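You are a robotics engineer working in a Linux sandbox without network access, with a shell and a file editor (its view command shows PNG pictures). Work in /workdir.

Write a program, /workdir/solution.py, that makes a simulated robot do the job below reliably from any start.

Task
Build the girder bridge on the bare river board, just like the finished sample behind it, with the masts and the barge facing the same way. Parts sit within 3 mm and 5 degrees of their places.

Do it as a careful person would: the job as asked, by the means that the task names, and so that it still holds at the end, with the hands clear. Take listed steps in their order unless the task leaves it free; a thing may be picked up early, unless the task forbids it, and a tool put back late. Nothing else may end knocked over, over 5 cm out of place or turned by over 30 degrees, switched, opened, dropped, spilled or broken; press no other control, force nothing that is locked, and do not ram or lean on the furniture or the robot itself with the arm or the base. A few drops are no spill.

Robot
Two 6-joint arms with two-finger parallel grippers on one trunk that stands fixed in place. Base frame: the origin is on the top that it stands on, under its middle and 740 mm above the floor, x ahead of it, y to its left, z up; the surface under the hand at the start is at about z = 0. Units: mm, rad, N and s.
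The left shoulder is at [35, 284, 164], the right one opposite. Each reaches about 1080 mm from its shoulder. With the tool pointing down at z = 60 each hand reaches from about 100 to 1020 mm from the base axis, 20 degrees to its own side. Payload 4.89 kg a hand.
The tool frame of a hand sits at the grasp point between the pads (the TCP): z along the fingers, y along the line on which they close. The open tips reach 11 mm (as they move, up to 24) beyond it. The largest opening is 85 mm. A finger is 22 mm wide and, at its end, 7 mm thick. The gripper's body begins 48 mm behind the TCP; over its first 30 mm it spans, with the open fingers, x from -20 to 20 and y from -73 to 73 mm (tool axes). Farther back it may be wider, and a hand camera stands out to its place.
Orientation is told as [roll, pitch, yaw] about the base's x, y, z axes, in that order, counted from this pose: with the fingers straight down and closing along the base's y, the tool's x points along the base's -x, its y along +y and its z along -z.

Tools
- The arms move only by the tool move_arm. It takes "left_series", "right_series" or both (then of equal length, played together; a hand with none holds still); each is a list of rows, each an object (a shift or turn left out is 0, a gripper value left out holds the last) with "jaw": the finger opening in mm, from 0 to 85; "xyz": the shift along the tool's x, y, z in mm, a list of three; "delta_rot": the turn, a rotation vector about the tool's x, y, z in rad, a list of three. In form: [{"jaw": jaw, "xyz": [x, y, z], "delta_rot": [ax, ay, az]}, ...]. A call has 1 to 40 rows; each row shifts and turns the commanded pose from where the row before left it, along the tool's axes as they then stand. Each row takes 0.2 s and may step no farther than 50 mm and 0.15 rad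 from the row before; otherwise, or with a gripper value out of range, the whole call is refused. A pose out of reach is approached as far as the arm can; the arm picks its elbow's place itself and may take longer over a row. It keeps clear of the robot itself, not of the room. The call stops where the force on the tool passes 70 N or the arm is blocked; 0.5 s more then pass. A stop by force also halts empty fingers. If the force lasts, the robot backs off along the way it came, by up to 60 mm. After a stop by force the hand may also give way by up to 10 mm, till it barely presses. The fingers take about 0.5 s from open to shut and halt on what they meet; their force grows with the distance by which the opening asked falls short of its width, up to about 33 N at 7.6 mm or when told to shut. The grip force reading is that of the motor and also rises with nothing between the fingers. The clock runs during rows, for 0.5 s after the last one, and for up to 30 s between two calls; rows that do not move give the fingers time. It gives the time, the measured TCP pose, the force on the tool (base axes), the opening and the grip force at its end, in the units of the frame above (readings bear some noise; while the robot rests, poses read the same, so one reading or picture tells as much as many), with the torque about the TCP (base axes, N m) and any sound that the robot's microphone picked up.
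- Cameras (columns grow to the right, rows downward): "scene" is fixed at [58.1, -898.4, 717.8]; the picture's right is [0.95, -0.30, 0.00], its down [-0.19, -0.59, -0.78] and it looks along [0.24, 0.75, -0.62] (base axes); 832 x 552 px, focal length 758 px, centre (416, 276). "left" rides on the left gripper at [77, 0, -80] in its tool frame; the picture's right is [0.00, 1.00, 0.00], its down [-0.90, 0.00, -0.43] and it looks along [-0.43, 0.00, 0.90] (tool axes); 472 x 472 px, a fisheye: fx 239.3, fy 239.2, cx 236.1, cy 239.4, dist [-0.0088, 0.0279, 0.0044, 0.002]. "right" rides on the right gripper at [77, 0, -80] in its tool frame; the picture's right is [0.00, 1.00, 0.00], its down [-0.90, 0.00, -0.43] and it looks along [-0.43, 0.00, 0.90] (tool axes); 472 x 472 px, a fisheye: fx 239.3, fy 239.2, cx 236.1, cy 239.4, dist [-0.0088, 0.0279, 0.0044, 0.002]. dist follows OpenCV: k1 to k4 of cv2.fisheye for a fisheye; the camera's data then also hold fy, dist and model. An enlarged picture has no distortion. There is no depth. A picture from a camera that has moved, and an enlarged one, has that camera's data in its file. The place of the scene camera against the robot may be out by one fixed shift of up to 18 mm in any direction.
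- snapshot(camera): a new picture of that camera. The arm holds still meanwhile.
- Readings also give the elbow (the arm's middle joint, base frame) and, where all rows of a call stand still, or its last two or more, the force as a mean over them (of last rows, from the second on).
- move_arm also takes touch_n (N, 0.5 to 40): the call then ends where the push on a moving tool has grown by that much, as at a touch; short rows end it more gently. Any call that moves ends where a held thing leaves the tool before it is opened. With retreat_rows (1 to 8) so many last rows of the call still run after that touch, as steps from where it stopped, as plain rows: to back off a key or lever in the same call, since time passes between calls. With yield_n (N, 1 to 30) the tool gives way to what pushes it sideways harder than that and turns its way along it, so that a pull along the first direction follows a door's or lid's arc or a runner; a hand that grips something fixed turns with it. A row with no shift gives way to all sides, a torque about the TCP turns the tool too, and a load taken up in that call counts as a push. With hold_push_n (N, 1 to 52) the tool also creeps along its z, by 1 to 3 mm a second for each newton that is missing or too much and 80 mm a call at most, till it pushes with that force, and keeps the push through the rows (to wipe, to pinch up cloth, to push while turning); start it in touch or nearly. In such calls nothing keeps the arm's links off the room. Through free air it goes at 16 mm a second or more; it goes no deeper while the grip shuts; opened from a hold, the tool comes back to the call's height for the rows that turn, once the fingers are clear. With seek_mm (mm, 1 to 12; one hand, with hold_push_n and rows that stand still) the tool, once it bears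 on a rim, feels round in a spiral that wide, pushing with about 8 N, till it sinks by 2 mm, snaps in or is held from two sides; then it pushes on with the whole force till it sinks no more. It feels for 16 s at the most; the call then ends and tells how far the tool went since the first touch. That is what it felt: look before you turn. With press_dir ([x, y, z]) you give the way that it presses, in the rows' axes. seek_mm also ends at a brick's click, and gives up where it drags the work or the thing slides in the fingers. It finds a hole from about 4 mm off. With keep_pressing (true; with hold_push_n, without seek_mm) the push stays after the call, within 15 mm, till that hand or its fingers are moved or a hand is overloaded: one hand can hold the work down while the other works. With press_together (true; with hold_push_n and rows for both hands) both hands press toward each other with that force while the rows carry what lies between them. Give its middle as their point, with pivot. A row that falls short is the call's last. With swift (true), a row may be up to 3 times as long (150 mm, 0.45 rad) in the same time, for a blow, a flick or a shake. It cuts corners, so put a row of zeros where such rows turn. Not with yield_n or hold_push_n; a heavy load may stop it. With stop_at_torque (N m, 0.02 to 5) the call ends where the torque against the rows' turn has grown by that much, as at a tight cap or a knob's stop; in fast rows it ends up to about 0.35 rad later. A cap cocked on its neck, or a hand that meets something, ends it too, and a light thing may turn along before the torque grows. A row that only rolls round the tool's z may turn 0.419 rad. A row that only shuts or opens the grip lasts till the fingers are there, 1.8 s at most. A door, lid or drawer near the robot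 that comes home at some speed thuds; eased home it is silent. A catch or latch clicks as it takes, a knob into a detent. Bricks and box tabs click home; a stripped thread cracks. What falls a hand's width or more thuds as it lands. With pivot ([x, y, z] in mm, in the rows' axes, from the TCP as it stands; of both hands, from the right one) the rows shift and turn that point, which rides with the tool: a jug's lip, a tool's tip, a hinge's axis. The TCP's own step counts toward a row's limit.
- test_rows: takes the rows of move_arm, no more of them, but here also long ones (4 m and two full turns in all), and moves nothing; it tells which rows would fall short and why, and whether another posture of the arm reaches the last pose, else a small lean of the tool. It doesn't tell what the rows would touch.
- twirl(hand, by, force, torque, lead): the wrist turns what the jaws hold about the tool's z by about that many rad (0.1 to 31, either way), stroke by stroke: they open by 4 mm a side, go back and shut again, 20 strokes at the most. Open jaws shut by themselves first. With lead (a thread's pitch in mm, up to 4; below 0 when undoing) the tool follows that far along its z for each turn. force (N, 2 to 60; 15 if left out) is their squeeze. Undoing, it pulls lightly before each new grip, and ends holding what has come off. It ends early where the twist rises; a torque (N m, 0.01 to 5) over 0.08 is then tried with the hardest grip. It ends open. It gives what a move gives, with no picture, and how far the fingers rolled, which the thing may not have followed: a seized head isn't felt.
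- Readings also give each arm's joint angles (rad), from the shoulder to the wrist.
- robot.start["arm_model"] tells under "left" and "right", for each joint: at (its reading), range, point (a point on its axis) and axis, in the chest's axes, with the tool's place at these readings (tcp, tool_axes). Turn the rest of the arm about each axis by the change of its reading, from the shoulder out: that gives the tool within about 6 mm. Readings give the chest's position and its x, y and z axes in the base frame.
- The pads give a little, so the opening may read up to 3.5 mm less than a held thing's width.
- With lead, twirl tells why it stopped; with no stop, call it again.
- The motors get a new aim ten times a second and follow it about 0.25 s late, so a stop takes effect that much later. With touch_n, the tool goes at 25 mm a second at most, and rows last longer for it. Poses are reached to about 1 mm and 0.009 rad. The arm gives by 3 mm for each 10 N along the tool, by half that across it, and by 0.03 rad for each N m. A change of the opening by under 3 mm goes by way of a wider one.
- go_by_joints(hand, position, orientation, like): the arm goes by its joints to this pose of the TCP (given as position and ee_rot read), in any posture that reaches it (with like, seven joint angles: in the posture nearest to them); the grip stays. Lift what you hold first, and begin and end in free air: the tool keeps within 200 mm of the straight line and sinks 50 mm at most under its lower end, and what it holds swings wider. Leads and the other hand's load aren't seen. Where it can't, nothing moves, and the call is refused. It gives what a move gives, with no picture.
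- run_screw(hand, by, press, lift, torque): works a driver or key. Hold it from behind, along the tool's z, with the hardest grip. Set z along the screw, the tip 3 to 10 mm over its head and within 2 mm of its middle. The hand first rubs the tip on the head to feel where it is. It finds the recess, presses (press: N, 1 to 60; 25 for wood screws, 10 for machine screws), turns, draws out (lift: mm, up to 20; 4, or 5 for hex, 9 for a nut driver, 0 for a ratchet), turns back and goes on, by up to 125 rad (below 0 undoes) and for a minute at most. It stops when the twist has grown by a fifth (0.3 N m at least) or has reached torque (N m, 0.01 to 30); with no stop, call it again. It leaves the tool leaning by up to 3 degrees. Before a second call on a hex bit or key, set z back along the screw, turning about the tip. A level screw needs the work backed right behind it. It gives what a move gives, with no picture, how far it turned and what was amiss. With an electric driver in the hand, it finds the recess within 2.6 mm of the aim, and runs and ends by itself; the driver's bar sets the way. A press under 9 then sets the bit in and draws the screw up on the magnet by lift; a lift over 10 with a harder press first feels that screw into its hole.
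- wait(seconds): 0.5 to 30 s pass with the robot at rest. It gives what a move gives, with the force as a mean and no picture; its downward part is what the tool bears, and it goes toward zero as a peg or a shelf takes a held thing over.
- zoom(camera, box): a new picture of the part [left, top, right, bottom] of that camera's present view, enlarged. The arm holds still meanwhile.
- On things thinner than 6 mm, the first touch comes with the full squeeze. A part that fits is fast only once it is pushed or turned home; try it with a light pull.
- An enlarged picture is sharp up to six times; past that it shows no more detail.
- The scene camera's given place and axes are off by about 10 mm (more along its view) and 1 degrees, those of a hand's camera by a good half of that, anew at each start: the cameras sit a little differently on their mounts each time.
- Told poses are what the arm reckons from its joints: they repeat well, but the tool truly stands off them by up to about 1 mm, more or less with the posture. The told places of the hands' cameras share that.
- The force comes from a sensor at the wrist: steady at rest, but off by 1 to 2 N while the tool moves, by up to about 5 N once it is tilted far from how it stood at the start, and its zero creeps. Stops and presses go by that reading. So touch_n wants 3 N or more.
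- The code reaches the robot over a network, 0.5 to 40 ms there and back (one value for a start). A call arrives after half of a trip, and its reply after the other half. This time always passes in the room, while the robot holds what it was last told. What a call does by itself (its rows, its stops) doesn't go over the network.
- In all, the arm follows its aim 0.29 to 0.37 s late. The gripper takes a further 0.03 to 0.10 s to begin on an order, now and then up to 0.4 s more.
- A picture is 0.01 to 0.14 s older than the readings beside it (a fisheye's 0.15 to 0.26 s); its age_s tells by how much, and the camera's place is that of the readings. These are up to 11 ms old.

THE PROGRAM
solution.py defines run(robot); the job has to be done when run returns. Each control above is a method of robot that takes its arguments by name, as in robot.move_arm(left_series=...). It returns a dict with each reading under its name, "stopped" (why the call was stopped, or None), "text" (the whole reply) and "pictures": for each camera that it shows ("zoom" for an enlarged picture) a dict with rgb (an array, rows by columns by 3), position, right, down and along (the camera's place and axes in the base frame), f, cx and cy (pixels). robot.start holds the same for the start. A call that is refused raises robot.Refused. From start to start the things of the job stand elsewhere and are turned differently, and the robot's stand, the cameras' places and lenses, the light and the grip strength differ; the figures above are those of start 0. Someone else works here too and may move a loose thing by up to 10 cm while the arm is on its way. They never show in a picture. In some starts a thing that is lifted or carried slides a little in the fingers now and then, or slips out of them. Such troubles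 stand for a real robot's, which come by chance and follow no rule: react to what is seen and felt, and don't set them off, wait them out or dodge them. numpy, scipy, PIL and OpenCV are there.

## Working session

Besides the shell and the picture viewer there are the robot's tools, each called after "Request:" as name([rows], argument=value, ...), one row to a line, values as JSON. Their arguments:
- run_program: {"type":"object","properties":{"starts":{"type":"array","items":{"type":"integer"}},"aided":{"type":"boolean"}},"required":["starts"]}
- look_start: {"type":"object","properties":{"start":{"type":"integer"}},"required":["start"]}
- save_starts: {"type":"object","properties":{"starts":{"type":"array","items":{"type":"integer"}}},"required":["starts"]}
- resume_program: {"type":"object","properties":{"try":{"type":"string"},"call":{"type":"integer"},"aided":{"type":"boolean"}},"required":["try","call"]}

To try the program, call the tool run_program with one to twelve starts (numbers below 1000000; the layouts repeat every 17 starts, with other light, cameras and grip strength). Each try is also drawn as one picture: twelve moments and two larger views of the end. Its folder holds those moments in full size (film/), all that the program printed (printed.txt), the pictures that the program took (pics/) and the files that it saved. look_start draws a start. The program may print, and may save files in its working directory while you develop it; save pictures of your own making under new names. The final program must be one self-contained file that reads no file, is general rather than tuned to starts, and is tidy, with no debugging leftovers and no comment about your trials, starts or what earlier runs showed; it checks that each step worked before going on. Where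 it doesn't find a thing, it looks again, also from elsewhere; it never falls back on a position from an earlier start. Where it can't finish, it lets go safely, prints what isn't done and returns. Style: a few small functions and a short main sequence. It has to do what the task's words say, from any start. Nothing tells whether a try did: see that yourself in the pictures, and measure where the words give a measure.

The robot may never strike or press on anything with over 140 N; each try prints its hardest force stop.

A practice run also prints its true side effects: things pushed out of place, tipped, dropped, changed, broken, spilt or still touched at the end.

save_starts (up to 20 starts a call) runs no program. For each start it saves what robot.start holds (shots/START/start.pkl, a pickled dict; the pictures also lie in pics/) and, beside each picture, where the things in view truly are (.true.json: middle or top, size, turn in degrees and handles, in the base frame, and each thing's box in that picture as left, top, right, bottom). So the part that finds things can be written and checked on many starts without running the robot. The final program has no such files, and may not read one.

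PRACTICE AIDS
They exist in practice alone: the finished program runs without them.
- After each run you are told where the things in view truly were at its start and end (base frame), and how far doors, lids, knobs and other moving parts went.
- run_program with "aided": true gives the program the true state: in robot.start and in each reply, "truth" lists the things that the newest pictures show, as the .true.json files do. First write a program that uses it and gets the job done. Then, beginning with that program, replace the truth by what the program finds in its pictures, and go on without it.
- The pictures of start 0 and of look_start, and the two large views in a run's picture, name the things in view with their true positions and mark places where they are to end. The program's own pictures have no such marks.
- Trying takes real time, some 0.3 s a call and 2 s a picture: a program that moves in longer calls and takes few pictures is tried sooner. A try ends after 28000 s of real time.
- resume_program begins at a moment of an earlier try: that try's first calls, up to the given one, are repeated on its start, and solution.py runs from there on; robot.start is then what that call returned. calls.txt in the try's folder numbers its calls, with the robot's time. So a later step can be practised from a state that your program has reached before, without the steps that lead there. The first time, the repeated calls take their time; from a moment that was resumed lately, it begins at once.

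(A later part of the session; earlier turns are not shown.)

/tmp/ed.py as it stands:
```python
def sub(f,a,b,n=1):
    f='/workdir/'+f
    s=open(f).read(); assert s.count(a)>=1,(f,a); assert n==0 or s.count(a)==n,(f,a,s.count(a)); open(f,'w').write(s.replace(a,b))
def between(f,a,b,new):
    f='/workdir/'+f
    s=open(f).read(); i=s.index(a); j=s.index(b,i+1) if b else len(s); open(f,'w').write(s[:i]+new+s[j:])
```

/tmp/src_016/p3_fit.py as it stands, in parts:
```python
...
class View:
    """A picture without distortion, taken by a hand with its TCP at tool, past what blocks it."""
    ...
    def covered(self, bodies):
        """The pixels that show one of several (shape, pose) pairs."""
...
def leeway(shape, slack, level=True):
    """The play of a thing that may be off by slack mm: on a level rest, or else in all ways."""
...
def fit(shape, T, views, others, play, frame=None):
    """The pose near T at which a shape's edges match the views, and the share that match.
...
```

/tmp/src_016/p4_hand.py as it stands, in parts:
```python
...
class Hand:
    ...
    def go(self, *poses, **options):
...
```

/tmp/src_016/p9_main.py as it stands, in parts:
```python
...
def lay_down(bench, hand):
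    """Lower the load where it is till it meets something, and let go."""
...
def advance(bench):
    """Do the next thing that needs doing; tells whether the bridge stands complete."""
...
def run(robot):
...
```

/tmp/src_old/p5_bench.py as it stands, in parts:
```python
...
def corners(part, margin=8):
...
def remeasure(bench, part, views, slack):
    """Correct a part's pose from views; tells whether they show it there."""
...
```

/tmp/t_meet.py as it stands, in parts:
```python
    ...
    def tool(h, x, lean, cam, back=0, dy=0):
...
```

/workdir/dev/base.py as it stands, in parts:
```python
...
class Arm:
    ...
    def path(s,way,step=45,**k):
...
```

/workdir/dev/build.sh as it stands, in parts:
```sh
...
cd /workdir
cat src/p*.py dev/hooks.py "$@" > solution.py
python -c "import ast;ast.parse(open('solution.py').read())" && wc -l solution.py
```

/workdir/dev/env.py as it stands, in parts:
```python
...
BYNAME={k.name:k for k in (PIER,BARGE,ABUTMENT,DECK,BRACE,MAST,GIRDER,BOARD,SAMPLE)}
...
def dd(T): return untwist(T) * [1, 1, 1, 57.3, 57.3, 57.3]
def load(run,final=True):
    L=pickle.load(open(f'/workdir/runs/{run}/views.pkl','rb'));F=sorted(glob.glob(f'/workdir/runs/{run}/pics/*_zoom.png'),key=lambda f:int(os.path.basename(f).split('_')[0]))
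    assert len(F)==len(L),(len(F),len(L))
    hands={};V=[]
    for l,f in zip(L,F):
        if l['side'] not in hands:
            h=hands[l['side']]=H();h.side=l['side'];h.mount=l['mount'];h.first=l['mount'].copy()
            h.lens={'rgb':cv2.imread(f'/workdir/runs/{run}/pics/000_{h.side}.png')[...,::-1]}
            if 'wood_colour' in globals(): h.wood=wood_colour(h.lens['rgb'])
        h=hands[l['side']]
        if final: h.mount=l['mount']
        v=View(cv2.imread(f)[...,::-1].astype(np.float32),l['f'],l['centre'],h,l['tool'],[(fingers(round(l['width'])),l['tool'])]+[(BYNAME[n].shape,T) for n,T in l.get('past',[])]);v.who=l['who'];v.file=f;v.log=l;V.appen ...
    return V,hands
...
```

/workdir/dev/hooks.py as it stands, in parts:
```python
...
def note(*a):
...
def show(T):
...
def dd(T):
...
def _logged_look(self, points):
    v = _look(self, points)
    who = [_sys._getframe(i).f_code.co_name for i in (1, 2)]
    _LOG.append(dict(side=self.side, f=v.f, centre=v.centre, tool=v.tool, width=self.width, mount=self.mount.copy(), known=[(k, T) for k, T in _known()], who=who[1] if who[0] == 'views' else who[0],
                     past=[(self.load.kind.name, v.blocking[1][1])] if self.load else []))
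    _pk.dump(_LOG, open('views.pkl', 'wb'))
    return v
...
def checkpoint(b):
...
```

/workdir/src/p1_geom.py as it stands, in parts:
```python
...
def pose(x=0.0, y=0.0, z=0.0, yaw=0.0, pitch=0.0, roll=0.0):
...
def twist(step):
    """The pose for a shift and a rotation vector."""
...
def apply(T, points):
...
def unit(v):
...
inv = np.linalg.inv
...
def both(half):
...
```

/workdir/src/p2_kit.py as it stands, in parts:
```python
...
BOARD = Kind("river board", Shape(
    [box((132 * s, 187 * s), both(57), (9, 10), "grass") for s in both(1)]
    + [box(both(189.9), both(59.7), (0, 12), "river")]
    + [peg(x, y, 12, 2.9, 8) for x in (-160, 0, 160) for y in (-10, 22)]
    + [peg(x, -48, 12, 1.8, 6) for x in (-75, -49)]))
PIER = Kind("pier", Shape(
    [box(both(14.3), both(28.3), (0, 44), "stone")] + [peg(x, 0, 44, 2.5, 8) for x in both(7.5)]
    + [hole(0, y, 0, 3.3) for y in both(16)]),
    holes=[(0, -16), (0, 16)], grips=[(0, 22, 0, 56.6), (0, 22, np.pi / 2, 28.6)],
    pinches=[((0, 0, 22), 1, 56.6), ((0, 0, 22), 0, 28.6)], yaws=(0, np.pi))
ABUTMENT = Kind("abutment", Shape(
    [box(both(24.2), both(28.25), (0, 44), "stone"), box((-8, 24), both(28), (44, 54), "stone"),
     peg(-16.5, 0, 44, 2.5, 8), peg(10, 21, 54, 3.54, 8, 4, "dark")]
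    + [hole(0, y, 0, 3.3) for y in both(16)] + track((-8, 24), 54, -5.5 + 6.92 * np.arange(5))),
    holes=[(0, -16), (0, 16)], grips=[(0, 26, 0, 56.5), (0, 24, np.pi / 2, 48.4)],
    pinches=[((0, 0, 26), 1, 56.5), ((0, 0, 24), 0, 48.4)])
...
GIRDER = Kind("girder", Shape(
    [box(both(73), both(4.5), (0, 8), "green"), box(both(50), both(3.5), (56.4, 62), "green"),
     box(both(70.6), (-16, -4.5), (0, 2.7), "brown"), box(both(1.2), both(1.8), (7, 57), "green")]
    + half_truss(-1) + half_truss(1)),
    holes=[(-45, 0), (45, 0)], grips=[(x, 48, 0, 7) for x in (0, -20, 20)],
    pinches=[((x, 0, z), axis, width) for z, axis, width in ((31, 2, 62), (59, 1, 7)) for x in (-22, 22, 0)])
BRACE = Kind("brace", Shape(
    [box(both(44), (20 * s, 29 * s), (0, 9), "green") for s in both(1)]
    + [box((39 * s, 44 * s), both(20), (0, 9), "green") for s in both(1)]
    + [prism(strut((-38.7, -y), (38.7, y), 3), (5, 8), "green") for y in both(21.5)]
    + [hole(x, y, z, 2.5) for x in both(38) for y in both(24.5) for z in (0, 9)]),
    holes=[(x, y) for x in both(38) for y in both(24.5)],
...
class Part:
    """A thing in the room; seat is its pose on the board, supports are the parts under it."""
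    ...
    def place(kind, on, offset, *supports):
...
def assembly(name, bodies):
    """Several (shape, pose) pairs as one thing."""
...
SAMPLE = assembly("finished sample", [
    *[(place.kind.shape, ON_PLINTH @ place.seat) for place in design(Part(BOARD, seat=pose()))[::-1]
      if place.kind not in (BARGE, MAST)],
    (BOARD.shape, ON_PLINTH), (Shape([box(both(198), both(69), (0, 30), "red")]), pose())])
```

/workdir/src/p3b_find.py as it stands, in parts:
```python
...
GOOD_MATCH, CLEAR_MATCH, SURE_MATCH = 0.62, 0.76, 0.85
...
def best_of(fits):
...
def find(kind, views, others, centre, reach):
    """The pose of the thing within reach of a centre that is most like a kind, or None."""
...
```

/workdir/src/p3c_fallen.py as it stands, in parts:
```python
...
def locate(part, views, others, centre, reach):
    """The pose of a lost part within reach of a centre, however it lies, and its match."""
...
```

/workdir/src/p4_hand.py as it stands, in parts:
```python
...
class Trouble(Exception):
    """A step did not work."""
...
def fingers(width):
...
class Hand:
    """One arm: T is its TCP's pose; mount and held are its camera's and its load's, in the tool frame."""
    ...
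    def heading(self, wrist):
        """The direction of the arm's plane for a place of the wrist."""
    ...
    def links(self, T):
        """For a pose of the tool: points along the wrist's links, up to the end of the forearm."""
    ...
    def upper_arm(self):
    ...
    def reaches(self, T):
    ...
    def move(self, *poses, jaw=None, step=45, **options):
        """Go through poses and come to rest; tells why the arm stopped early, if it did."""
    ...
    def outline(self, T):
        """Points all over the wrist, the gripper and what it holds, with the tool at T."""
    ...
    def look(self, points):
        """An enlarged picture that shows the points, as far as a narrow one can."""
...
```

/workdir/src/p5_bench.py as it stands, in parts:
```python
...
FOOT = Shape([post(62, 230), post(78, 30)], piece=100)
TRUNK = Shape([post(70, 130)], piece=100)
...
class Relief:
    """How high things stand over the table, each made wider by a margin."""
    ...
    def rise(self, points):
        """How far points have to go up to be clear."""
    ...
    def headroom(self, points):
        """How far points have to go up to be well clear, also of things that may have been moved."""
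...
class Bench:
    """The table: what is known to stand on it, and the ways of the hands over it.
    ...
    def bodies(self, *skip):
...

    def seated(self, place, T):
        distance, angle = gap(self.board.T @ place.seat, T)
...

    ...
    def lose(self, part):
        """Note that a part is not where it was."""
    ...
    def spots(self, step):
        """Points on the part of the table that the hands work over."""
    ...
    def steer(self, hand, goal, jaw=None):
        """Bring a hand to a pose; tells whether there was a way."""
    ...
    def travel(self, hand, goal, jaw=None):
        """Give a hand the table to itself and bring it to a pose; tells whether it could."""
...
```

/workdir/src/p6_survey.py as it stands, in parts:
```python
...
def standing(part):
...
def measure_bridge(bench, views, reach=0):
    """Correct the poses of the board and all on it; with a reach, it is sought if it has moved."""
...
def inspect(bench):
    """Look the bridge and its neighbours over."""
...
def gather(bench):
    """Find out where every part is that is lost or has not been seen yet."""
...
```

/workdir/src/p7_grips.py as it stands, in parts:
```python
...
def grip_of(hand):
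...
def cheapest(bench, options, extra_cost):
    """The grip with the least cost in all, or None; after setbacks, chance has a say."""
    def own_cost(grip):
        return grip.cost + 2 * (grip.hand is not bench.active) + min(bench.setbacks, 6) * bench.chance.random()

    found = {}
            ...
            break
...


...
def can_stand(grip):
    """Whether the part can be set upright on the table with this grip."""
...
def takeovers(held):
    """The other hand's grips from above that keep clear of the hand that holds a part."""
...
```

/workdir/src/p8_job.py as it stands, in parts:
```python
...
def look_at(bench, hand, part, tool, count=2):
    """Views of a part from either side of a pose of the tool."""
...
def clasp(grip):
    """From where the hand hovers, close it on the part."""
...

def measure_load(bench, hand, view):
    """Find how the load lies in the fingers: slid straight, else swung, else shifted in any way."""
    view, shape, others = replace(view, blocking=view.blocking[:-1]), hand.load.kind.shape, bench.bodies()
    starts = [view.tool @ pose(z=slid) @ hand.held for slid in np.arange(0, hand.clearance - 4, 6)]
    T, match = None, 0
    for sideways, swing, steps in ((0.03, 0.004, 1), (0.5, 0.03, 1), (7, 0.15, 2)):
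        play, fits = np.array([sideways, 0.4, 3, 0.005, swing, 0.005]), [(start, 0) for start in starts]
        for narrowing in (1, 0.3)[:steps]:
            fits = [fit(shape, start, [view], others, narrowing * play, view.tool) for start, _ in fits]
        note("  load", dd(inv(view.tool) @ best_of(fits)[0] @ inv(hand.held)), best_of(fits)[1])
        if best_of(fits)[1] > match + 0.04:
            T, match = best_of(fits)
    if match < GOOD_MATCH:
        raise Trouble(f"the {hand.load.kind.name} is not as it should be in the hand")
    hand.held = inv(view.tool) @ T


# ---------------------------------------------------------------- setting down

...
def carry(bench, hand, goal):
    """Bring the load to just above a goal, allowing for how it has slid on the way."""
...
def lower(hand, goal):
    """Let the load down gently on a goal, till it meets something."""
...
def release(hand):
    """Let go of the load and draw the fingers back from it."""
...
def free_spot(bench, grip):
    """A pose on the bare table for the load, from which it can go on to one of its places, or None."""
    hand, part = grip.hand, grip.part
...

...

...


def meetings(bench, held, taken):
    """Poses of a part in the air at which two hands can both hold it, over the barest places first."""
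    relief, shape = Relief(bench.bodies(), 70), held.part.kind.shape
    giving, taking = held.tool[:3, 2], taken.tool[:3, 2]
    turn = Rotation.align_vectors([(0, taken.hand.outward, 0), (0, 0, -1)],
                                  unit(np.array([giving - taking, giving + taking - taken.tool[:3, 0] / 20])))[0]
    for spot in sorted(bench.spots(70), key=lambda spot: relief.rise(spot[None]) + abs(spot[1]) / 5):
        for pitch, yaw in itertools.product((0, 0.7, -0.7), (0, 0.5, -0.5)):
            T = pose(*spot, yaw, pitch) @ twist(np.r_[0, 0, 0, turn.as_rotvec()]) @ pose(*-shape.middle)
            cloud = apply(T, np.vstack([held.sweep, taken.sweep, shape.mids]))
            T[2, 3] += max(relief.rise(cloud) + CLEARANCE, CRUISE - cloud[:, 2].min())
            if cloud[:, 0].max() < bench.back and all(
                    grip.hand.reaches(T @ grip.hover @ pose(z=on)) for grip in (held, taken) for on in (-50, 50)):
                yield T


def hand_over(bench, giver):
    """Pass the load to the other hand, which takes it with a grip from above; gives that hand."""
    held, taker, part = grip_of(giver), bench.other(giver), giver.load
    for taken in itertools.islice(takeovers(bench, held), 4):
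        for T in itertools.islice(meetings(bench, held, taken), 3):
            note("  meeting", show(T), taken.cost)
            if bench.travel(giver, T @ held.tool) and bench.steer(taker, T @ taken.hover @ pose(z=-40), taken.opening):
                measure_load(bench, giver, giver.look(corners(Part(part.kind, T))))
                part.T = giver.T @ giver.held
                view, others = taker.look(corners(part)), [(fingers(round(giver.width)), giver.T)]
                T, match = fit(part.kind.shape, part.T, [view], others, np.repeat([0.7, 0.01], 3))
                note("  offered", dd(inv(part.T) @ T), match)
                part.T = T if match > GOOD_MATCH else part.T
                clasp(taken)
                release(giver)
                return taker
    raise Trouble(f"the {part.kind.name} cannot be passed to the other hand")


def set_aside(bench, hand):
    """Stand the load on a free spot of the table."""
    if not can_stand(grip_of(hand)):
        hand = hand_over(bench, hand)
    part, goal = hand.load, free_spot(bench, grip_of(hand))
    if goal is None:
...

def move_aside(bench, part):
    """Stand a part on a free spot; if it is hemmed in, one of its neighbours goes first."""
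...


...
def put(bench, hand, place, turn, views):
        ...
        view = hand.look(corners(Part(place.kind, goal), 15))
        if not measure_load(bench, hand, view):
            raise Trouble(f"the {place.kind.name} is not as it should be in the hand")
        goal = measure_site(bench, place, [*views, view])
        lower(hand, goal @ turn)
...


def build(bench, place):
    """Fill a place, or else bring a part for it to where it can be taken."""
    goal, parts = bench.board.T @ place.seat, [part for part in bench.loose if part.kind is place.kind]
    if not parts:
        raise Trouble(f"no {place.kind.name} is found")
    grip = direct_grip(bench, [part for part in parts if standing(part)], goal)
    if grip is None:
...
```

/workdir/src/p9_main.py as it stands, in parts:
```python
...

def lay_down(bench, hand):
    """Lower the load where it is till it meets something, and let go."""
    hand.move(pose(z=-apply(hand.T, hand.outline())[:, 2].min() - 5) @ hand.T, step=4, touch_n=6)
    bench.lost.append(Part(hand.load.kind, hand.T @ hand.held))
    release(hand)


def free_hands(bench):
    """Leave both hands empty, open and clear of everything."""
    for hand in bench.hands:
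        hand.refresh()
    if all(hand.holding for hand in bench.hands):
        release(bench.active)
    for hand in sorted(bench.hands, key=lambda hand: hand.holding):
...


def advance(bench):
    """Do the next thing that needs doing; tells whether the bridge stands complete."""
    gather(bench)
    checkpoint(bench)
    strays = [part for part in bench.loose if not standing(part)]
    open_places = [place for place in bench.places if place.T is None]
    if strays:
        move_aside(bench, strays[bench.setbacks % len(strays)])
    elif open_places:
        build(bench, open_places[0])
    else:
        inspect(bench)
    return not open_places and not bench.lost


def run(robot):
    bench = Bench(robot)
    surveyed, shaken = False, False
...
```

```bash
cd /workdir; python - <<'E'
import sys; sys.path.insert(0,'/tmp')
from ed import *
f='src/p8_job.py'
between(f,'def measure_load','# ---------------------------------------------------------------- setting down','''def measure_load(bench, hand, view):
    """Find how the load lies in the fingers; it has to fit clearly better to count as shifted or swung."""
    view, shape, others = replace(view, blocking=view.blocking[:-1]), hand.load.kind.shape, bench.bodies()
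    starts = [view.tool @ pose(z=slid) @ hand.held for slid in np.arange(0, hand.clearance - 4, 6)]
    T, match = None, 0
    for shift, swing, lead in ((0.03, 0.004, 0), (0.5, 0.004, 0.03), (0.5, 0.03, 0.06), (7, 0.15, 0.08)):
        play = np.array([shift, 0.4, 3, 0.005, swing, 0.005])
        rough = [fit(shape, start, [view], others, play, view.tool)[0] for start in starts]
        option, its_match = best_of(fit(shape, start, [view], others, play / 3, view.tool) for start in rough)
        note("  load", dd(inv(view.tool) @ option @ inv(hand.held)), its_match)
        if its_match >= match + lead:
            T, match = option, its_match
    if match < GOOD_MATCH:
        raise Trouble(f"the {hand.load.kind.name} is not as it should be in the hand")
    hand.held = inv(view.tool) @ T


''')
between(f,'def meetings','def move_aside','''def meetings(bench, held, taken):
    """Poses of a part in the air at which two hands can both hold it, over the barest places first."""
    relief, shape = Relief(bench.bodies(), 70), held.part.kind.shape
    giving, taking = held.tool[:3, 2], taken.tool[:3, 2]
    turn = Rotation.align_vectors([(0, taken.hand.outward, 0), (0, 0, -1)],
                                  unit(np.array([giving - taking, giving + taking - taken.tool[:3, 0] / 20])))[0]
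    for spot in sorted(bench.spots(70), key=lambda spot: relief.rise(spot[None]) + abs(spot[1]) / 5 + 20 * bench.whim()):
        for pitch, yaw in itertools.product((0, 0.7, -0.7), (0, 0.5, -0.5)):
            T = pose(*spot, yaw, pitch) @ twist(np.r_[0, 0, 0, turn.as_rotvec()]) @ pose(*-shape.middle)
            cloud = np.vstack([held.cloud(T), taken.cloud(T), apply(T, shape.mids)])
            T[2, 3] += relief.headroom(cloud)
            if cloud[:, 0].max() < bench.back and all(
                    grip.hand.reaches(T @ grip.hover @ pose(z=on)) for grip in (held, taken) for on in both(50)):
                yield T
                break


def hand_over(bench, giver):
    """Pass the load to the other hand, which takes it with a grip from above; gives that hand."""
    held, taker, part = grip_of(giver), giver.other, giver.load
    for taken in itertools.islice(takeovers(held), 4):
        for T in itertools.islice(meetings(bench, held, taken), 3):
            note("  meeting", show(T), taken.cost)
            if bench.travel(giver, T @ held.tool) and bench.steer(taker, T @ taken.hover @ pose(z=-40), taken.opening):
                measure_load(bench, giver, giver.look(corners(Part(part.kind, T), 20)))
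                part.T = giver.T @ giver.held
                view, others = taker.look(corners(part)), [(fingers(round(giver.width)), giver.T)]
                T, match = fit(part.kind.shape, part.T, [view], others, np.repeat([0.7, 0.01], 3))
                note("  offered", dd(inv(part.T) @ T), match)
                part.T = T if match > GOOD_MATCH else part.T
                clasp(taken)
                release(giver)
                giver.go(giver.T @ pose(z=-50))
                return taker
    raise Trouble(f"the {part.kind.name} cannot be passed to the other hand")


def set_aside(bench, hand):
    """Stand the load on a free spot of the table."""
    if not can_stand(grip_of(hand)):
        hand = hand_over(bench, hand)
    part, goal = hand.load, free_spot(bench, grip_of(hand))
    if goal is None:
        raise Trouble(f"there is no room for the {part.kind.name}")
    note("  aside", show(goal))
    carry(bench, hand, goal)
    lower(hand, goal)
    part.T = goal
    bench.loose.append(part)
    release(hand)
    if not remeasure(bench, part, look_at(bench, hand, part, hand.T), 3):
        bench.lose(part)
        raise Trouble(f"the {part.kind.name} does not stand where it was put")


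''')
sub(f,'''        if not measure_load(bench, hand, view):
            raise Trouble(f"the {place.kind.name} is not as it should be in the hand")
''','''        measure_load(bench, hand, view)
''')
sub(f,'''    if not parts:
        raise Trouble(f"no {place.kind.name} is found")
''','')
sub(f,'''[part for part in parts if standing(part)]''','parts')
sub('src/p5_bench.py','''    def seated(self, place, T):''','''    def whim(self):
        """A random cost that grows with the setbacks, so that what failed is not simply done again."""
        return min(self.setbacks, 6) * self.chance.random()

    def seated(self, place, T):''')
f='src/p7_grips.py'
sub(f,'min(bench.setbacks, 6) * bench.chance.random()','bench.whim()')
sub(f,'or None; after setbacks, chance has a say.','or None.')
f='src/p9_main.py'
between(f,'def lay_down','def free_hands','''def lay_down(bench, hand):
    """Lower the load as it is held, over the bare table if there is room, and let go."""
    relief, here = Relief(bench.bodies(), 20), (hand.T @ hand.held)[:3, 3]
    grounded = [pose(*(spot - here)[:2], -hand.outline(hand.T)[:, 2].min()) @ hand.T
                for spot in sorted(bench.spots(40), key=lambda spot: np.linalg.norm(spot - here))]
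    with contextlib.suppress(Trouble):
        any(relief.rise(hand.outline(T)) < 1 and bench.travel(hand, pose(z=50) @ T) for T in grounded)
    hand.move(pose(z=-hand.outline(hand.T)[:, 2].min() - 5) @ hand.T, step=4, touch_n=6)
    bench.lost.append(Part(hand.load.kind, hand.T @ hand.held))
    release(hand)


''')
between(f,'def advance','def run(','''def advance(bench):
    """Do the next thing that can be done; tells whether nothing is left."""
    gather(bench)
    checkpoint(bench)
    strays = [part for part in bench.loose if not standing(part)]
    ready = [place for place in bench.places if place.T is None and all(
        support.T is not None for support in place.supports) and any(part.kind is place.kind for part in bench.loose)]
    if strays:
        move_aside(bench, strays[bench.setbacks % len(strays)])
    elif ready:
        build(bench, ready[0])
    else:
        inspect(bench)
    return not (strays or ready or bench.lost)


''')
sub('dev/env.py','''v=View(cv2.imread(f)[...,::-1].astype(np.float32),l['f'],l['centre'],h,l['tool'],[(fingers(round(l['width'])),l['tool'])]+''','''v=LazyView(f,l['f'],l['centre'],h,l['tool'],[(fingers(round(l['width'])),l['tool']),arm_of(l['side'],l['tool'])]+''')
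sub('dev/env.py','def load(run','''class LazyView(View):
    def __getattribute__(self,n):
        x=object.__getattribute__(self,n)
        if n=='rgb' and isinstance(x,str): x=self.rgb=cv2.imread(x)[...,::-1].astype(np.float32)
        return x
def fake_hand(side):
    h=Hand.__new__(Hand);h.side=side;h.outward=1 if side=='left' else -1;h.base=np.array([60,420.*h.outward,164]);return h
def arm_of(side,T):
    h=fake_hand(side);h.T=T;d=h.links(T)[-1]-h.base;L=np.linalg.norm(d);hd=h.heading((T@WRIST)[:3,3]);u=pose(yaw=hd)[:3,0]
    e=np.arctan2(d[2],d@u)+np.arccos(np.clip((425**2+L*L-392**2)/(2*425*L),-1,1));h.elbow=h.base+425*(np.cos(e)*u+[0,0,np.sin(e)])
    return h.upper_arm()
def load(run''')
sub('dev/hooks.py','v.blocking[1][1]','v.blocking[-1][1]')
E
export OMP_NUM_THREADS=1 OPENBLAS_NUM_THREADS=1
cat > /tmp/b.py <<'E'
import sys; sys.path.insert(0,'/workdir/dev')
from env import *
V,h=load('016_start41')
ims=[]
for i in (33,35,37,43,45):
    v=V[i]; im=v.rgb[...,::-1].astype(np.uint8).copy(); m=v.covered(v.blocking); im[m]=im[m]//2+np.uint8([0,0,100]); ims.append(cv2.resize(im,(400,400)))
cv2.imwrite('/tmp/m.png',np.hstack(ims))
known=[(BYNAME[k].shape,T) for k,T in V[48].log['known']]+[(FOOT,pose(60,y)) for y in (-420,420)]+[(TRUNK,pose())]
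t=time.time();T=find(GIRDER,V[33:47],known,np.array([279,0,0]),(350,530));print(T is not None and show(T),time.time()-t)
E
python /tmp/b.py & python /tmp/a.py 016_start5 016_start43 | sed 's/  */ /g' | cut -c1-220; wait
```

```text
(83.0,263.5,-0.0,-35.5) 2.8901479244232178
start5 55 pier 34 [-0.01 0.11 -0.09] | [-0.01 0.45 0.11 -0.01 -0.09 0.07] 0.90 [-0.26 0.47 0.31 -0. 0.08 -0.03] 0.89 [-0.45 0.47 0.35 0.04 0.47 -0.14] 0.91 [-0.52 0.48 0.42 0.06 0.51 -0.14] 0.92 1.1s
start5 64 abutment 40 [ 0.01 5.58 -0.29] | [ 0.01 0.5 5.58 0.09 -0.29 0.12] 0.87 [ 0.09 0.5 5.49 0.09 -0.31 0.1 ] 0.88 [ 0.1 0.5 5.48 0.1 -0.36 0.1 ] 0.89 [ 0.09 0.47 5.5 0.29 -0.36 0.13] 0.89 2.8s
start5 73 abutment 40 [-11.48 16.17 -3.2 ] | [-0.07 0.52 11.67 0.22 -0.23 -0.43] 0.48 [-2.45 -0.65 7.04 0.35 0.7 -0.32] 0.51 [-0.42 -0.42 4.84 0.75 3.49 -0.67] 0.58 [-11.48 0.32 16.17 0.45 -3.2 -1.34] 0.88 2.7s
start5 74 abutment 40 [-11.29 16.03 -3.12] | [-0.03 0.6 11.67 0.26 -0.12 -0.4 ] 0.51 [ 0.65 0.73 10.98 0.21 -0.03 -0.36] 0.51 [-0.65 -0.31 5.14 0.7 3.31 -0.73] 0.56 [-11.29 0.25 16.03 0.51 -3.12 -1.38] 0.87 2.7s
start5 117 pier 48 [1.37 0.77 0.14] | [ 0. -0.03 0.29 -0.06 0.03 0.01] 0.51 [ 1.37 -0.11 0.77 -0. 0.14 -0.04] 0.70 [ 1.04 -0.09 1.36 0.01 1.13 -0.05] 0.69 [ 1.53 -0.15 0.55 -0.04 -0.1 -0. ] 0.69 1.5s
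start5 182 pier 38 [ 0. 0.37 -0.01] | [ 0. 0.04 0.37 0.14 -0.01 -0.16] 0.94 [ 0.02 0.04 0.34 0.14 -0.03 -0.17] 0.95 [ 0.15 0.05 0.18 0.15 -0.39 -0.17] 0.95 [ 0.17 0.11 0.15 0.22 -0.45 -0.2 ] 0.95 1.4s
start5 202 pier 42 [-0.28 0.15 -0.1 ] | [-0.02 -0.58 -0.11 0.1 -0.14 -0.3 ] 0.74 [-0.28 -0.02 0.15 0.2 -0.1 -0.23] 0.77 [-0.28 -0.02 0.16 0.2 -0.15 -0.23] 0.77 [ -1.91 0.05 3.34 0.13 -12.31 -0.1 ] 0.71 1.3s
start5 263 pier 41 [-0.55 0.68 0.05] | [-0.03 0.49 0.13 -0.05 -0.19 0.04] 0.73 [-0.55 0.64 0.68 -0. 0.05 -0.02] 0.82 [-0.77 0.62 0.99 -0. 1.1 -0.02] 0.85 [-0.97 0.44 1.24 -0.24 1.43 0.28] 0.81 1.1s
start5 283 pier 42 [-0.01 -0.23 -0.06] | [-0.01 0.46 -0.23 0. -0.06 -0.03] 0.75 [-0.26 0.5 0.04 -0.01 0.03 0. ] 0.76 [-0.29 0.51 0.07 -0.03 -0. 0.01] 0.76 [-0.5 0.55 0.13 -0.05 0.52 0.03] 0.74 1.3s
start5 360 pier 33 [-2.44 5.34 6.27] | [ 0.03 0.88 -0.16 -0.01 0.25 0.01] 0.56 [-0.84 -0.15 2.08 0.1 -0.05 -0.08] 0.52 [1.29 0.01 9.54 0.03 3.41 0.01] 0.50 [-2.44 0.03 5.34 0.05 6.27 -0.07] 0.75 0.9s
start43 54 pier 34 [12.01 15.13 -0.33] | [-0. -0.28 -5.54 0.28 -0.11 -0.55] 0.52 [-0.17 -0.25 -5.33 0.26 -0.07 -0.56] 0.50 [-0.19 -0.24 -5.3 0.21 -0.21 -0.37] 0.49 [12.01 -0.57 15.13 0.33 -0.33 -0.9 ] 0.85 1.2s
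start43 55 pier 34 [11.86 15.44 -0.56] | [-0. -0.2 -5.43 0.34 -0.07 -0.59] 0.49 [-0.25 -0.22 -5.1 0.34 -0. -0.61] 0.51 [-0.27 -0.22 -5.07 0.32 0. -0.61] 0.51 [11.86 -0.5 15.44 0.23 -0.56 -0.88] 0.86 1.1s
start43 72 pier 34 [ 0.02 -0.04 0.09] | [ 0.02 -0.27 -0.04 0.19 0.09 -0.12] 0.88 [ 0.22 -0.26 -0.24 0.19 -0.01 -0.12] 0.88 [ 0.23 -0.26 -0.25 0.19 -0.05 -0.13] 0.88 [ 0.25 -0.27 -0.28 0.19 -0.05 -0.11] 0.88 1.2s
start43 80 abutment 40 [-0.01 -0.12 0.23] | [-0.01 -0.42 -0.12 -0.01 0.23 0.23] 0.85 [-0.14 -0.42 0.01 -0.02 0.24 0.23] 0.85 [-0.14 -0.42 0.02 -0.02 0.3 0.23] 0.86 [-0.12 -0.42 0.01 -0.02 0.27 0.23] 0.85 2.6s
start43 88 abutment 40 [-0. 0.24 -0.01] | [-0. -0.35 0.24 0.2 -0.01 0. ] 0.85 [-0.02 -0.35 0.26 0.2 -0.01 0. ] 0.85 [-0.02 -0.35 0.25 0.2 0. 0. ] 0.85 [-0.05 -0.34 0.3 0.15 -0. -0.15] 0.85 2.7s
start43 97 barge 22 [ 0.64 -0.32 -0.02] | [ 0.01 -0.35 0.6 0.04 0.01 0.39] 0.84 [ 0.64 -0.34 -0.32 0.02 -0.02 0.43] 0.88 [ 0.59 -0.34 -0.25 0.02 0.01 0.41] 0.88 [ 0.6 -0.34 -0.22 0.05 -0.09 0.41] 0.88 0.7s
start43 106 deck 16 [ 0.03 0.57 -0.26] | [ 0.03 -0.4 0.57 -0.2 -0.26 0.14] 0.91 [ 0.18 -0.39 0.34 -0.18 -0.15 0.15] 0.92 [ 0.17 -0.39 0.35 -0.18 -0.17 0.15] 0.92 [ 0.17 -0.4 0.35 -0.18 -0.16 0.15] 0.92 1.9s
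start43 134 deck 15 [ 0.14 -0.17 0.3 ] | [ 0.14 -0.28 -0.17 0.06 0.3 0.06] 0.94 [ 0.28 -0.27 -0.32 0.06 0.17 0.06] 0.95 [ 0.28 -0.27 -0.32 0.06 0.19 0.06] 0.95 [ 0.28 -0.27 -0.32 0.06 0.19 0.06] 0.95 2.0s
start43 142 girder 26 [ 0.01 -0.06 0.04] | [ 0.01 -0.35 -0.06 -0.35 0.04 -0.22] 0.84 [ 0.24 -0.33 -0.28 -0.33 0.02 -0.21] 0.86 [ 0.23 -0.33 -0.3 -0.33 0.05 -0.21] 0.86 [-0.7 -0.45 3.45 -0.5 2.79 -0.2 ] 0.85 3.1s
start43 151 girder 25 [0.02 5.53 0.17] | [ 0.02 -0.33 5.53 -0.07 0.17 -0.37] 0.81 [ 0.28 -0.28 5.24 -0.02 0.14 -0.34] 0.80 [ 0.23 -0.28 5.18 -0.02 0.31 -0.34] 0.81 [ 1.19 -0.02 3.2 0.31 1.66 -0.18] 0.78 3.3s
start43 159 girder 25 [ 0.77 10.02 2.89] | [-0.06 -0.71 10.68 1.18 -0.27 0.16] 0.64 [-0.8 -0.8 12.1 1.24 -0.18 0.13] 0.65 [ 0.77 -0.13 10.02 1.34 2.89 -0.38] 0.80 [ 0.83 -0.17 9.85 1.27 2.95 -0.32] 0.76 3.1s
start43 160 girder 26 [0. 6.21 0. ] | [ 0. -0.11 6.21 -0.24 0. -0.3 ] 0.85 [-0.13 -0.1 6.59 -0.16 -0.02 -0.28] 0.85 [ 0.01 -0.11 6.18 -0.25 0.02 -0.3 ] 0.85 [-3.92 -0.22 8.85 -0.12 -0.24 -0.26] 0.87 2.5s
start43 168 girder 26 [ 0. -0.12 0.04] | [ 0. -0.25 -0.12 -0.1 0.04 -0.21] 0.81 [ 0.1 -0.24 -0.22 -0.1 0.01 -0.21] 0.82 [ 0.1 -0.24 -0.22 -0.1 0.02 -0.21] 0.82 [ 0.71 -0.18 -1.25 -0.11 1.72 -0.09] 0.81 3.5s
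start43 176 brace 15 [ 0.04 0.4 -0.04] | [ 0.04 -0.42 0.4 -0.08 -0.04 -0.14] 0.95 [ 0.2 -0.42 0.2 -0.12 0.03 -0.15] 0.97 [ 0.2 -0.42 0.19 -0.12 0.03 -0.15] 0.97 [ 0.21 -0.42 0.19 -0.13 0.03 -0.15] 0.97 1.3s
start43 185 brace 15 [-0.01 -0.15 0.01] | [-0.01 -0.35 -0.15 0.06 0.01 -0.33] 0.97 [-0.07 -0.35 -0.08 0.07 -0.01 -0.33] 0.97 [-0.07 -0.35 -0.08 0.07 -0.01 -0.33] 0.97 [-0.07 -0.35 -0.08 0.07 -0.01 -0.33] 0.97 1.5s
start43 193 mast 29 [0. 0.22 0.23] | [ 0. -0.17 0.22 0.06 0.23 0.03] 0.97 [ 0.27 -0.15 -0.03 0.07 0.14 0.02] 0.97 [ 0.06 -0.16 0.14 0.06 0.24 0.02] 0.97 [ 0.2 -0.15 0.01 0.07 0.19 0.03] 0.97 1.1s
start43 201 mast 29 [-0. -0.1 0.02] | [-0. -0.22 -0.1 0.1 0.02 -0.05] 0.98 [-0.16 -0.22 0.06 0.11 0.07 -0.05] 0.98 [-0.16 -0.22 0.05 0.11 0.09 -0.05] 0.98 [-0.62 -0.24 0.47 0.11 0.27 -0.05] 0.99 1.1s
```

View /tmp/m.png

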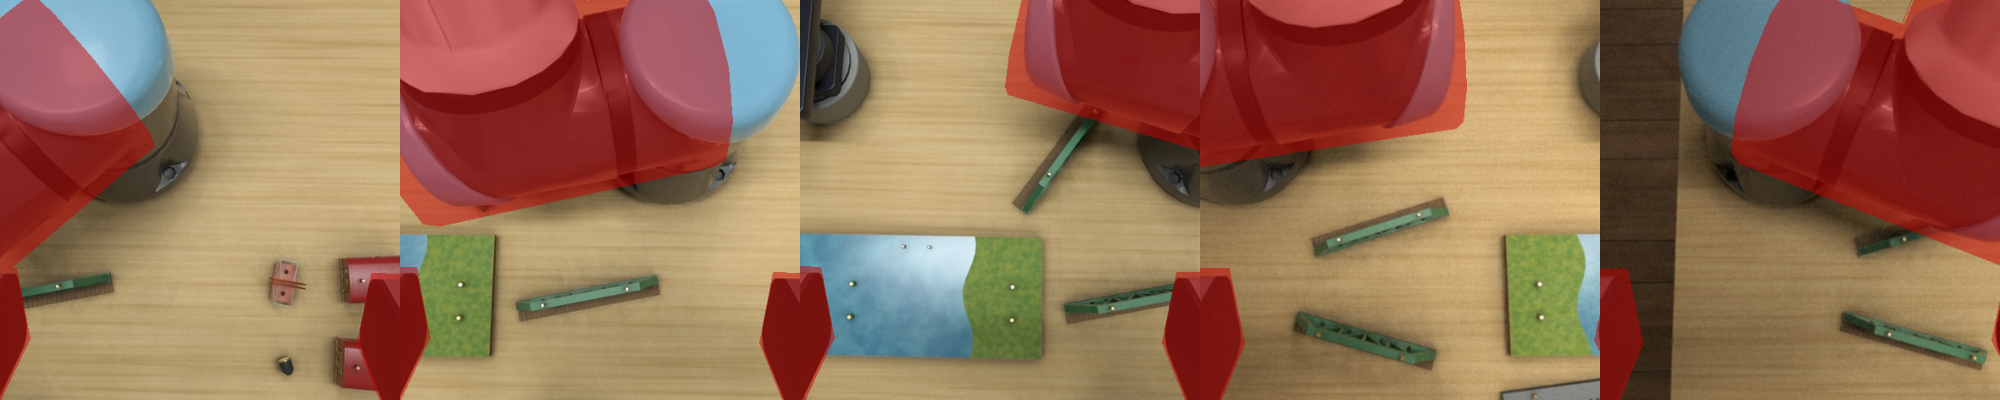

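```bash
cd /workdir; export OMP_NUM_THREADS=1 OPENBLAS_NUM_THREADS=1
cat > /tmp/b.py <<'E'
import sys; sys.path.insert(0,'/workdir/dev')
from env import *
FIX=[(FOOT,pose(60,y)) for y in (-420,420)]+[(TRUNK,pose())]
def case(run,last,kind,at):
    V,h=load(run); vs=V[last-6:last]
    known=[(BYNAME[k].shape,T) for k,T in vs[-1].log['known']]+FIX
    t=time.time();T,m=locate(Part(kind,at),vs,known,np.r_[at[:2,3],20],170);print(run,last,[v.who for v in vs][0],'=>',show(T),round(m,2),round(time.time()-t),flush=True)
if sys.argv[1]=='a':
    case('016_start5',91,PIER,pose(330.2,-5.2,11.8,-1.54))
    case('016_start5',114,PIER,pose(467,37,30))
    case('016_start5',134,PIER,pose(210,-52,0))
    case('016_start5',150,PIER,pose(210,-52,0))
    case('016_start5',179,PIER,pose(420,30,0))
else:
    case('016_start40',66,ABUTMENT,pose(141.7,-898.5,0,.4))
    case('016_start40',83,ABUTMENT,pose(141.7,-898.5,0,.4))
    case('016_start0',171,BRACE,pose(440,-340,0,.4))
    case('016_start0',133,GIRDER,pose(390,110,0,.4))
    V,h=load('016_start5'); vs=V[77:85]; K=vs[-1].log['known']
    b=Bench.__new__(Bench);b.hands=[fake_hand('left'),fake_hand('right')];b.board=Part(BOARD,K[0][1]);b.sample=Part(SAMPLE,K[1][1]);b.places=[Part(BYNAME[k],T) for k,T in K[2:4]];b.loose=[Part(BYNAME[k],T) for k,T in K[4:]]
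    t=time.time();measure_bridge(b,vs,130);print(time.time()-t)
E
python /tmp/b.py a > /tmp/o1 2>&1 & python /tmp/b.py b; wait; cat /tmp/o1
```

```text
  tumbled [0.65 0.64 0.61 0.61 0.61 0.61 0.61 0.61 0.6  0.59 0.59 0.59 0.59 0.58 0.58 0.58 0.57 0.57 0.57 0.56 0.56 0.55 0.55 0.55] [0.5  0.47 0.62 0.46 0.46 0.51 0.64 0.44 0.53 0.48 0.61 0.46 0.46 0.53 0.5  0.44 0.46 0.45 0.42 0.48 0.54 0.45 0.45 0.49]
  locate abutment (134.7,-902.5,-5.1,21.5 up [-0.15 -0.04  0.99]) 0.33 (178.3,-859.4,0.3,20.8) 0.89 (178.4,-859.8,0.2,20.7) 0.88 (178.3,-859.4,0.3,20.8) 0.89 (178.4,-859.4,0.3,20.8) 0.89
016_start40 66 views_round => (178.4,-859.4,0.3,20.8) 0.89 14
  tumbled [0.62 0.59 0.59 0.59 0.58 0.58 0.58 0.58 0.57 0.57 0.56 0.56 0.56 0.55 0.55 0.55 0.54 0.54 0.54 0.54 0.53 0.53 0.52 0.5 ] [0.47 0.39 0.45 0.54 0.53 0.58 0.47 0.48 0.41 0.45 0.45 0.46 0.47 0.41 0.43 0.42 0.47 0.41 0.43 0.41 0.49 0.44 0.4  0.47]
  locate abutment (149.5,-899.9,55.3,-157.9 up [-0.08 -0.09 -0.99]) 0.31 (178.3,-859.3,0.2,20.8) 0.87 (179.8,-872.4,3.3,20.6 up [-0.06 -0.22  0.97]) 0.65 (182.3,-861.9,0.5,-159.6 up [0.13 0.06 0.99]) 0.64 (178.3,-859.3,0.2,20.8) 0.87
016_start40 83 views_round => (178.3,-859.3,0.2,20.8) 0.87 13
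  tumbled [0.74 0.72 0.7  0.7 ] [0.93 0.81 0.81 0.93]
  locate brace (438.4,-337.1,9.2,-155.3 up [-0.01  0.02 -1.  ]) 0.34 (448.9,-348.7,0.4,115.2) 0.93 (448.9,-348.7,0.4,115.2) 0.93 (448.9,-348.7,0.4,-64.8) 0.93 (448.9,-348.7,0.4,-64.8) 0.93
016_start0 171 views_round => (448.9,-348.7,0.4,-64.8) 0.93 7
  tumbled [0.66 0.56] [0.81 0.55]
  locate girder (389.3,111.4,-1.6,24.9) 0.33 (398.2,119.3,-0.2,87.7) 0.81 (398.2,119.3,-0.2,87.8) 0.81 (398.6,125.1,-0.4,87.8) 0.62
016_start0 133 views_round => (398.2,119.3,-0.2,87.7) 0.81 16
  bridge (324.2,-5.2,-0.4,-88.8) 0.6396989175141141
  bridge again (324.3,-12.4,-0.6,-88.8) 0.8941863589898175
8.763959646224976
  tumbled [0.72 0.71 0.7  0.69 0.68 0.67 0.67 0.66 0.61 0.61 0.58] [0.79 0.79 0.5  0.69 0.48 0.92 0.65 0.92 0.32 0.36 0.32]
  locate pier (330.6,-12.4,55.7,91.2 up [ 0.  0. -1.]) 0.78 (330.4,-12.5,11.9,-88.8) 0.92 (330.4,-12.5,11.9,91.2) 0.92 (330.4,-12.5,11.9,-88.8) 0.92
016_start5 91 views_round => (330.4,-12.5,11.9,-88.8) 0.92 5
  tumbled [0.64 0.62 0.61 0.6  0.58 0.58 0.57 0.56 0.55 0.54 0.53 0.53 0.52 0.52 0.51 0.51 0.51 0.5 ] [0.46 0.89 0.51 0.82 0.46 0.5  0.43 0.59 0.39 0.44 0.39 0.4  0.4  0.41 0.39 0.36 0.41 0.44]
  locate pier (463.8,35.5,75.9,-176.1 up [ 0.09 -0.   -1.  ]) 0.43 (467.0,-3.5,27.8,-80.8 up [ 0.  1. -0.]) 0.89 (467.0,-3.5,27.8,98.9 up [-0. -1. -0.]) 0.89 (464.0,24.2,11.8,2.8 up [-0.05 -0.01  1.  ]) 0.60
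016_start5 114 views_round => (467.0,-3.5,27.8,-80.8 up [ 0.  1. -0.]) 0.89 7
  tumbled [0.66 0.65 0.63 0.63 0.61 0.6  0.6  0.59 0.58 0.54 0.53 0.53 0.52 0.52] [0.44 0.51 0.41 0.4  0.58 0.53 0.38 0.39 0.4  0.36 0.32 0.36 0.36 0.35]
  locate pier (209.7,-54.3,51.9,179.8 up [-0. -0. -1.]) 0.89 (209.7,-54.2,52.0,-0.2 up [ 0. -0. -1.]) 0.90 (209.5,-53.9,55.5,-0.6 up [ 0.07 -0.17 -0.98]) 0.63 (209.1,-77.0,40.2,179.5 up [-0.   -0.94 -0.35]) 0.52
016_start5 134 views_round => (209.7,-54.2,52.0,-0.2 up [ 0. -0. -1.]) 0.9 8
  tumbled [0.66 0.64 0.63 0.63 0.62 0.62 0.61 0.59 0.57 0.55 0.53 0.53] [0.46 0.44 0.42 0.41 0.4  0.4  0.41 0.45 0.32 0.32 0.38 0.43]
  locate pier (209.7,-54.2,51.8,179.7 up [-0. -0. -1.]) 0.90 (209.2,-77.7,45.3,0.6 up [-0.01  0.9  -0.44]) 0.49 (209.3,-54.0,56.3,-2.0 up [ 0.07 -0.2  -0.98]) 0.57 (209.3,-77.3,41.7,-178.5 up [ 0.01 -0.92 -0.38]) 0.50
016_start5 150 views_round => (209.7,-54.2,51.8,179.7 up [-0. -0. -1.]) 0.9 7
  tumbled [0.75 0.74 0.74 0.73 0.73 0.73 0.71 0.7  0.7  0.69 0.69 0.69 0.69 0.69 0.69 0.68 0.67 0.66 0.66 0.64 0.64 0.64 0.64 0.63] [0.51 0.42 0.43 0.47 0.84 0.49 0.53 0.44 0.48 0.41 0.56 0.44 0.4  0.42 0.4  0.44 0.4  0.38 0.46 0.4  0.52 0.45 0.4  0.44]
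  locate pier (414.6,32.2,41.2,-179.0 up [ 0.17 -0.02 -0.99]) 0.42 (441.4,-4.9,24.4,-42.7 up [ 0.97  0.   -0.24]) 0.90 (428.7,6.4,42.9,137.6 up [-0.3  -0.02 -0.95]) 0.54 (438.3,-5.6,29.1,-37.4 up [ 0.78  0.61 -0.12]) 0.51
016_start5 179 views_round => (441.4,-4.9,24.4,-42.7 up [ 0.97  0.   -0.24]) 0.9 11
```

```bash
cd /workdir; export OMP_NUM_THREADS=1 OPENBLAS_NUM_THREADS=1
cat > /tmp/b.py <<'E'
import sys; sys.path.insert(0,'/workdir/dev')
from env import *
for run in sys.argv[1:]:
  V,h=load(run);out=[]
  for i,v in enumerate(V[:215]):
    if v.who=='put':
        K=v.log['known'];B=K[0][1]
        on=[(BYNAME[k].shape,inv(B)@T) for k,T in K if k!='finished sample' and (T[2,3]>5 or k=='river board')]
        br=assembly('b',on).shape;oth=[(BYNAME[k].shape,T) for k,T in K[1:] if T[2,3]<5]
        T,m=fit(br,B,[v],oth,leeway(br,1)); T2,m2=fit(br,pose(9,14)@B,[v],oth,leeway(br,1))
        out.append(f"{v.log['past'][0][0][:3]} {m:.2f}/{m2:.2f}")
  print(run,' '.join(out),flush=True)
E
python /tmp/b.py 016_start0 016_start3 016_start4 > /tmp/o1 2>&1 & python /tmp/b.py 016_start40 016_start42 016_start43; wait; cat /tmp/o1
```

```text
016_start40 pie 0.99/0.39 abu 0.93/0.39 abu 0.93/0.30 bar 1.02/0.30 dec 0.97/0.41 dec 0.94/0.45 gir 0.99/0.53 gir 0.91/0.50 gir 0.95/0.47 gir 0.90/0.44 bra 0.87/0.47 bra 0.90/0.44 mas 0.88/0.41 mas 0.83/0.35
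016_start42 pie 1.00/0.31 abu 0.94/0.45 abu 0.48/0.21 bar 1.02/0.35 dec 0.99/0.36 dec 0.95/0.47 gir 0.99/0.55 gir 0.95/0.48 gir 0.98/0.40 gir 0.89/0.44 bra 0.91/0.53 bra 0.91/0.48 mas 0.85/0.38 mas 0.86/0.37
016_start43 pie 0.91/0.36 pie 0.98/0.37 abu 0.94/0.44 abu 1.01/0.30 bar 1.02/0.48 dec 0.92/0.43 dec 0.92/0.53 gir 0.98/0.55 gir 0.92/0.55 gir 0.94/0.49 gir 0.61/0.43 gir 0.91/0.48 bra 0.91/0.61 bra 0.90/0.55 mas 0.86/0.45 mas 0.86/0.45
016_start0 pie 0.98/0.33 abu 0.96/0.46 abu 0.93/0.28 bar 1.02/0.32 dec 0.98/0.26 dec 0.97/0.42 gir 0.97/0.52 gir 0.92/0.49 gir 0.97/0.40 gir 0.94/0.44 bra 0.92/0.50 bra 0.91/0.45 mas 0.92/0.36 mas 0.90/0.41
016_start3 pie 0.86/0.27 abu 0.95/0.46 abu 0.93/0.35 bar 1.02/0.52 dec 1.01/0.50 dec 0.96/0.42 gir 1.00/0.56 gir 0.92/0.52 gir 0.96/0.46 gir 0.94/0.48 bra 0.92/0.62 bra 0.91/0.49 mas 0.89/0.44 mas 0.86/0.42
016_start4 pie 0.98/0.32 abu 0.95/0.44 abu 1.01/0.31 bar 0.99/0.29 dec 0.93/0.43 dec 0.95/0.47 gir 0.98/0.53 gir 0.92/0.47 gir 0.94/0.46 gir 0.93/0.41 bra 0.92/0.49 bra 0.89/0.49 mas 0.91/0.37 mas 0.85/0.32
```

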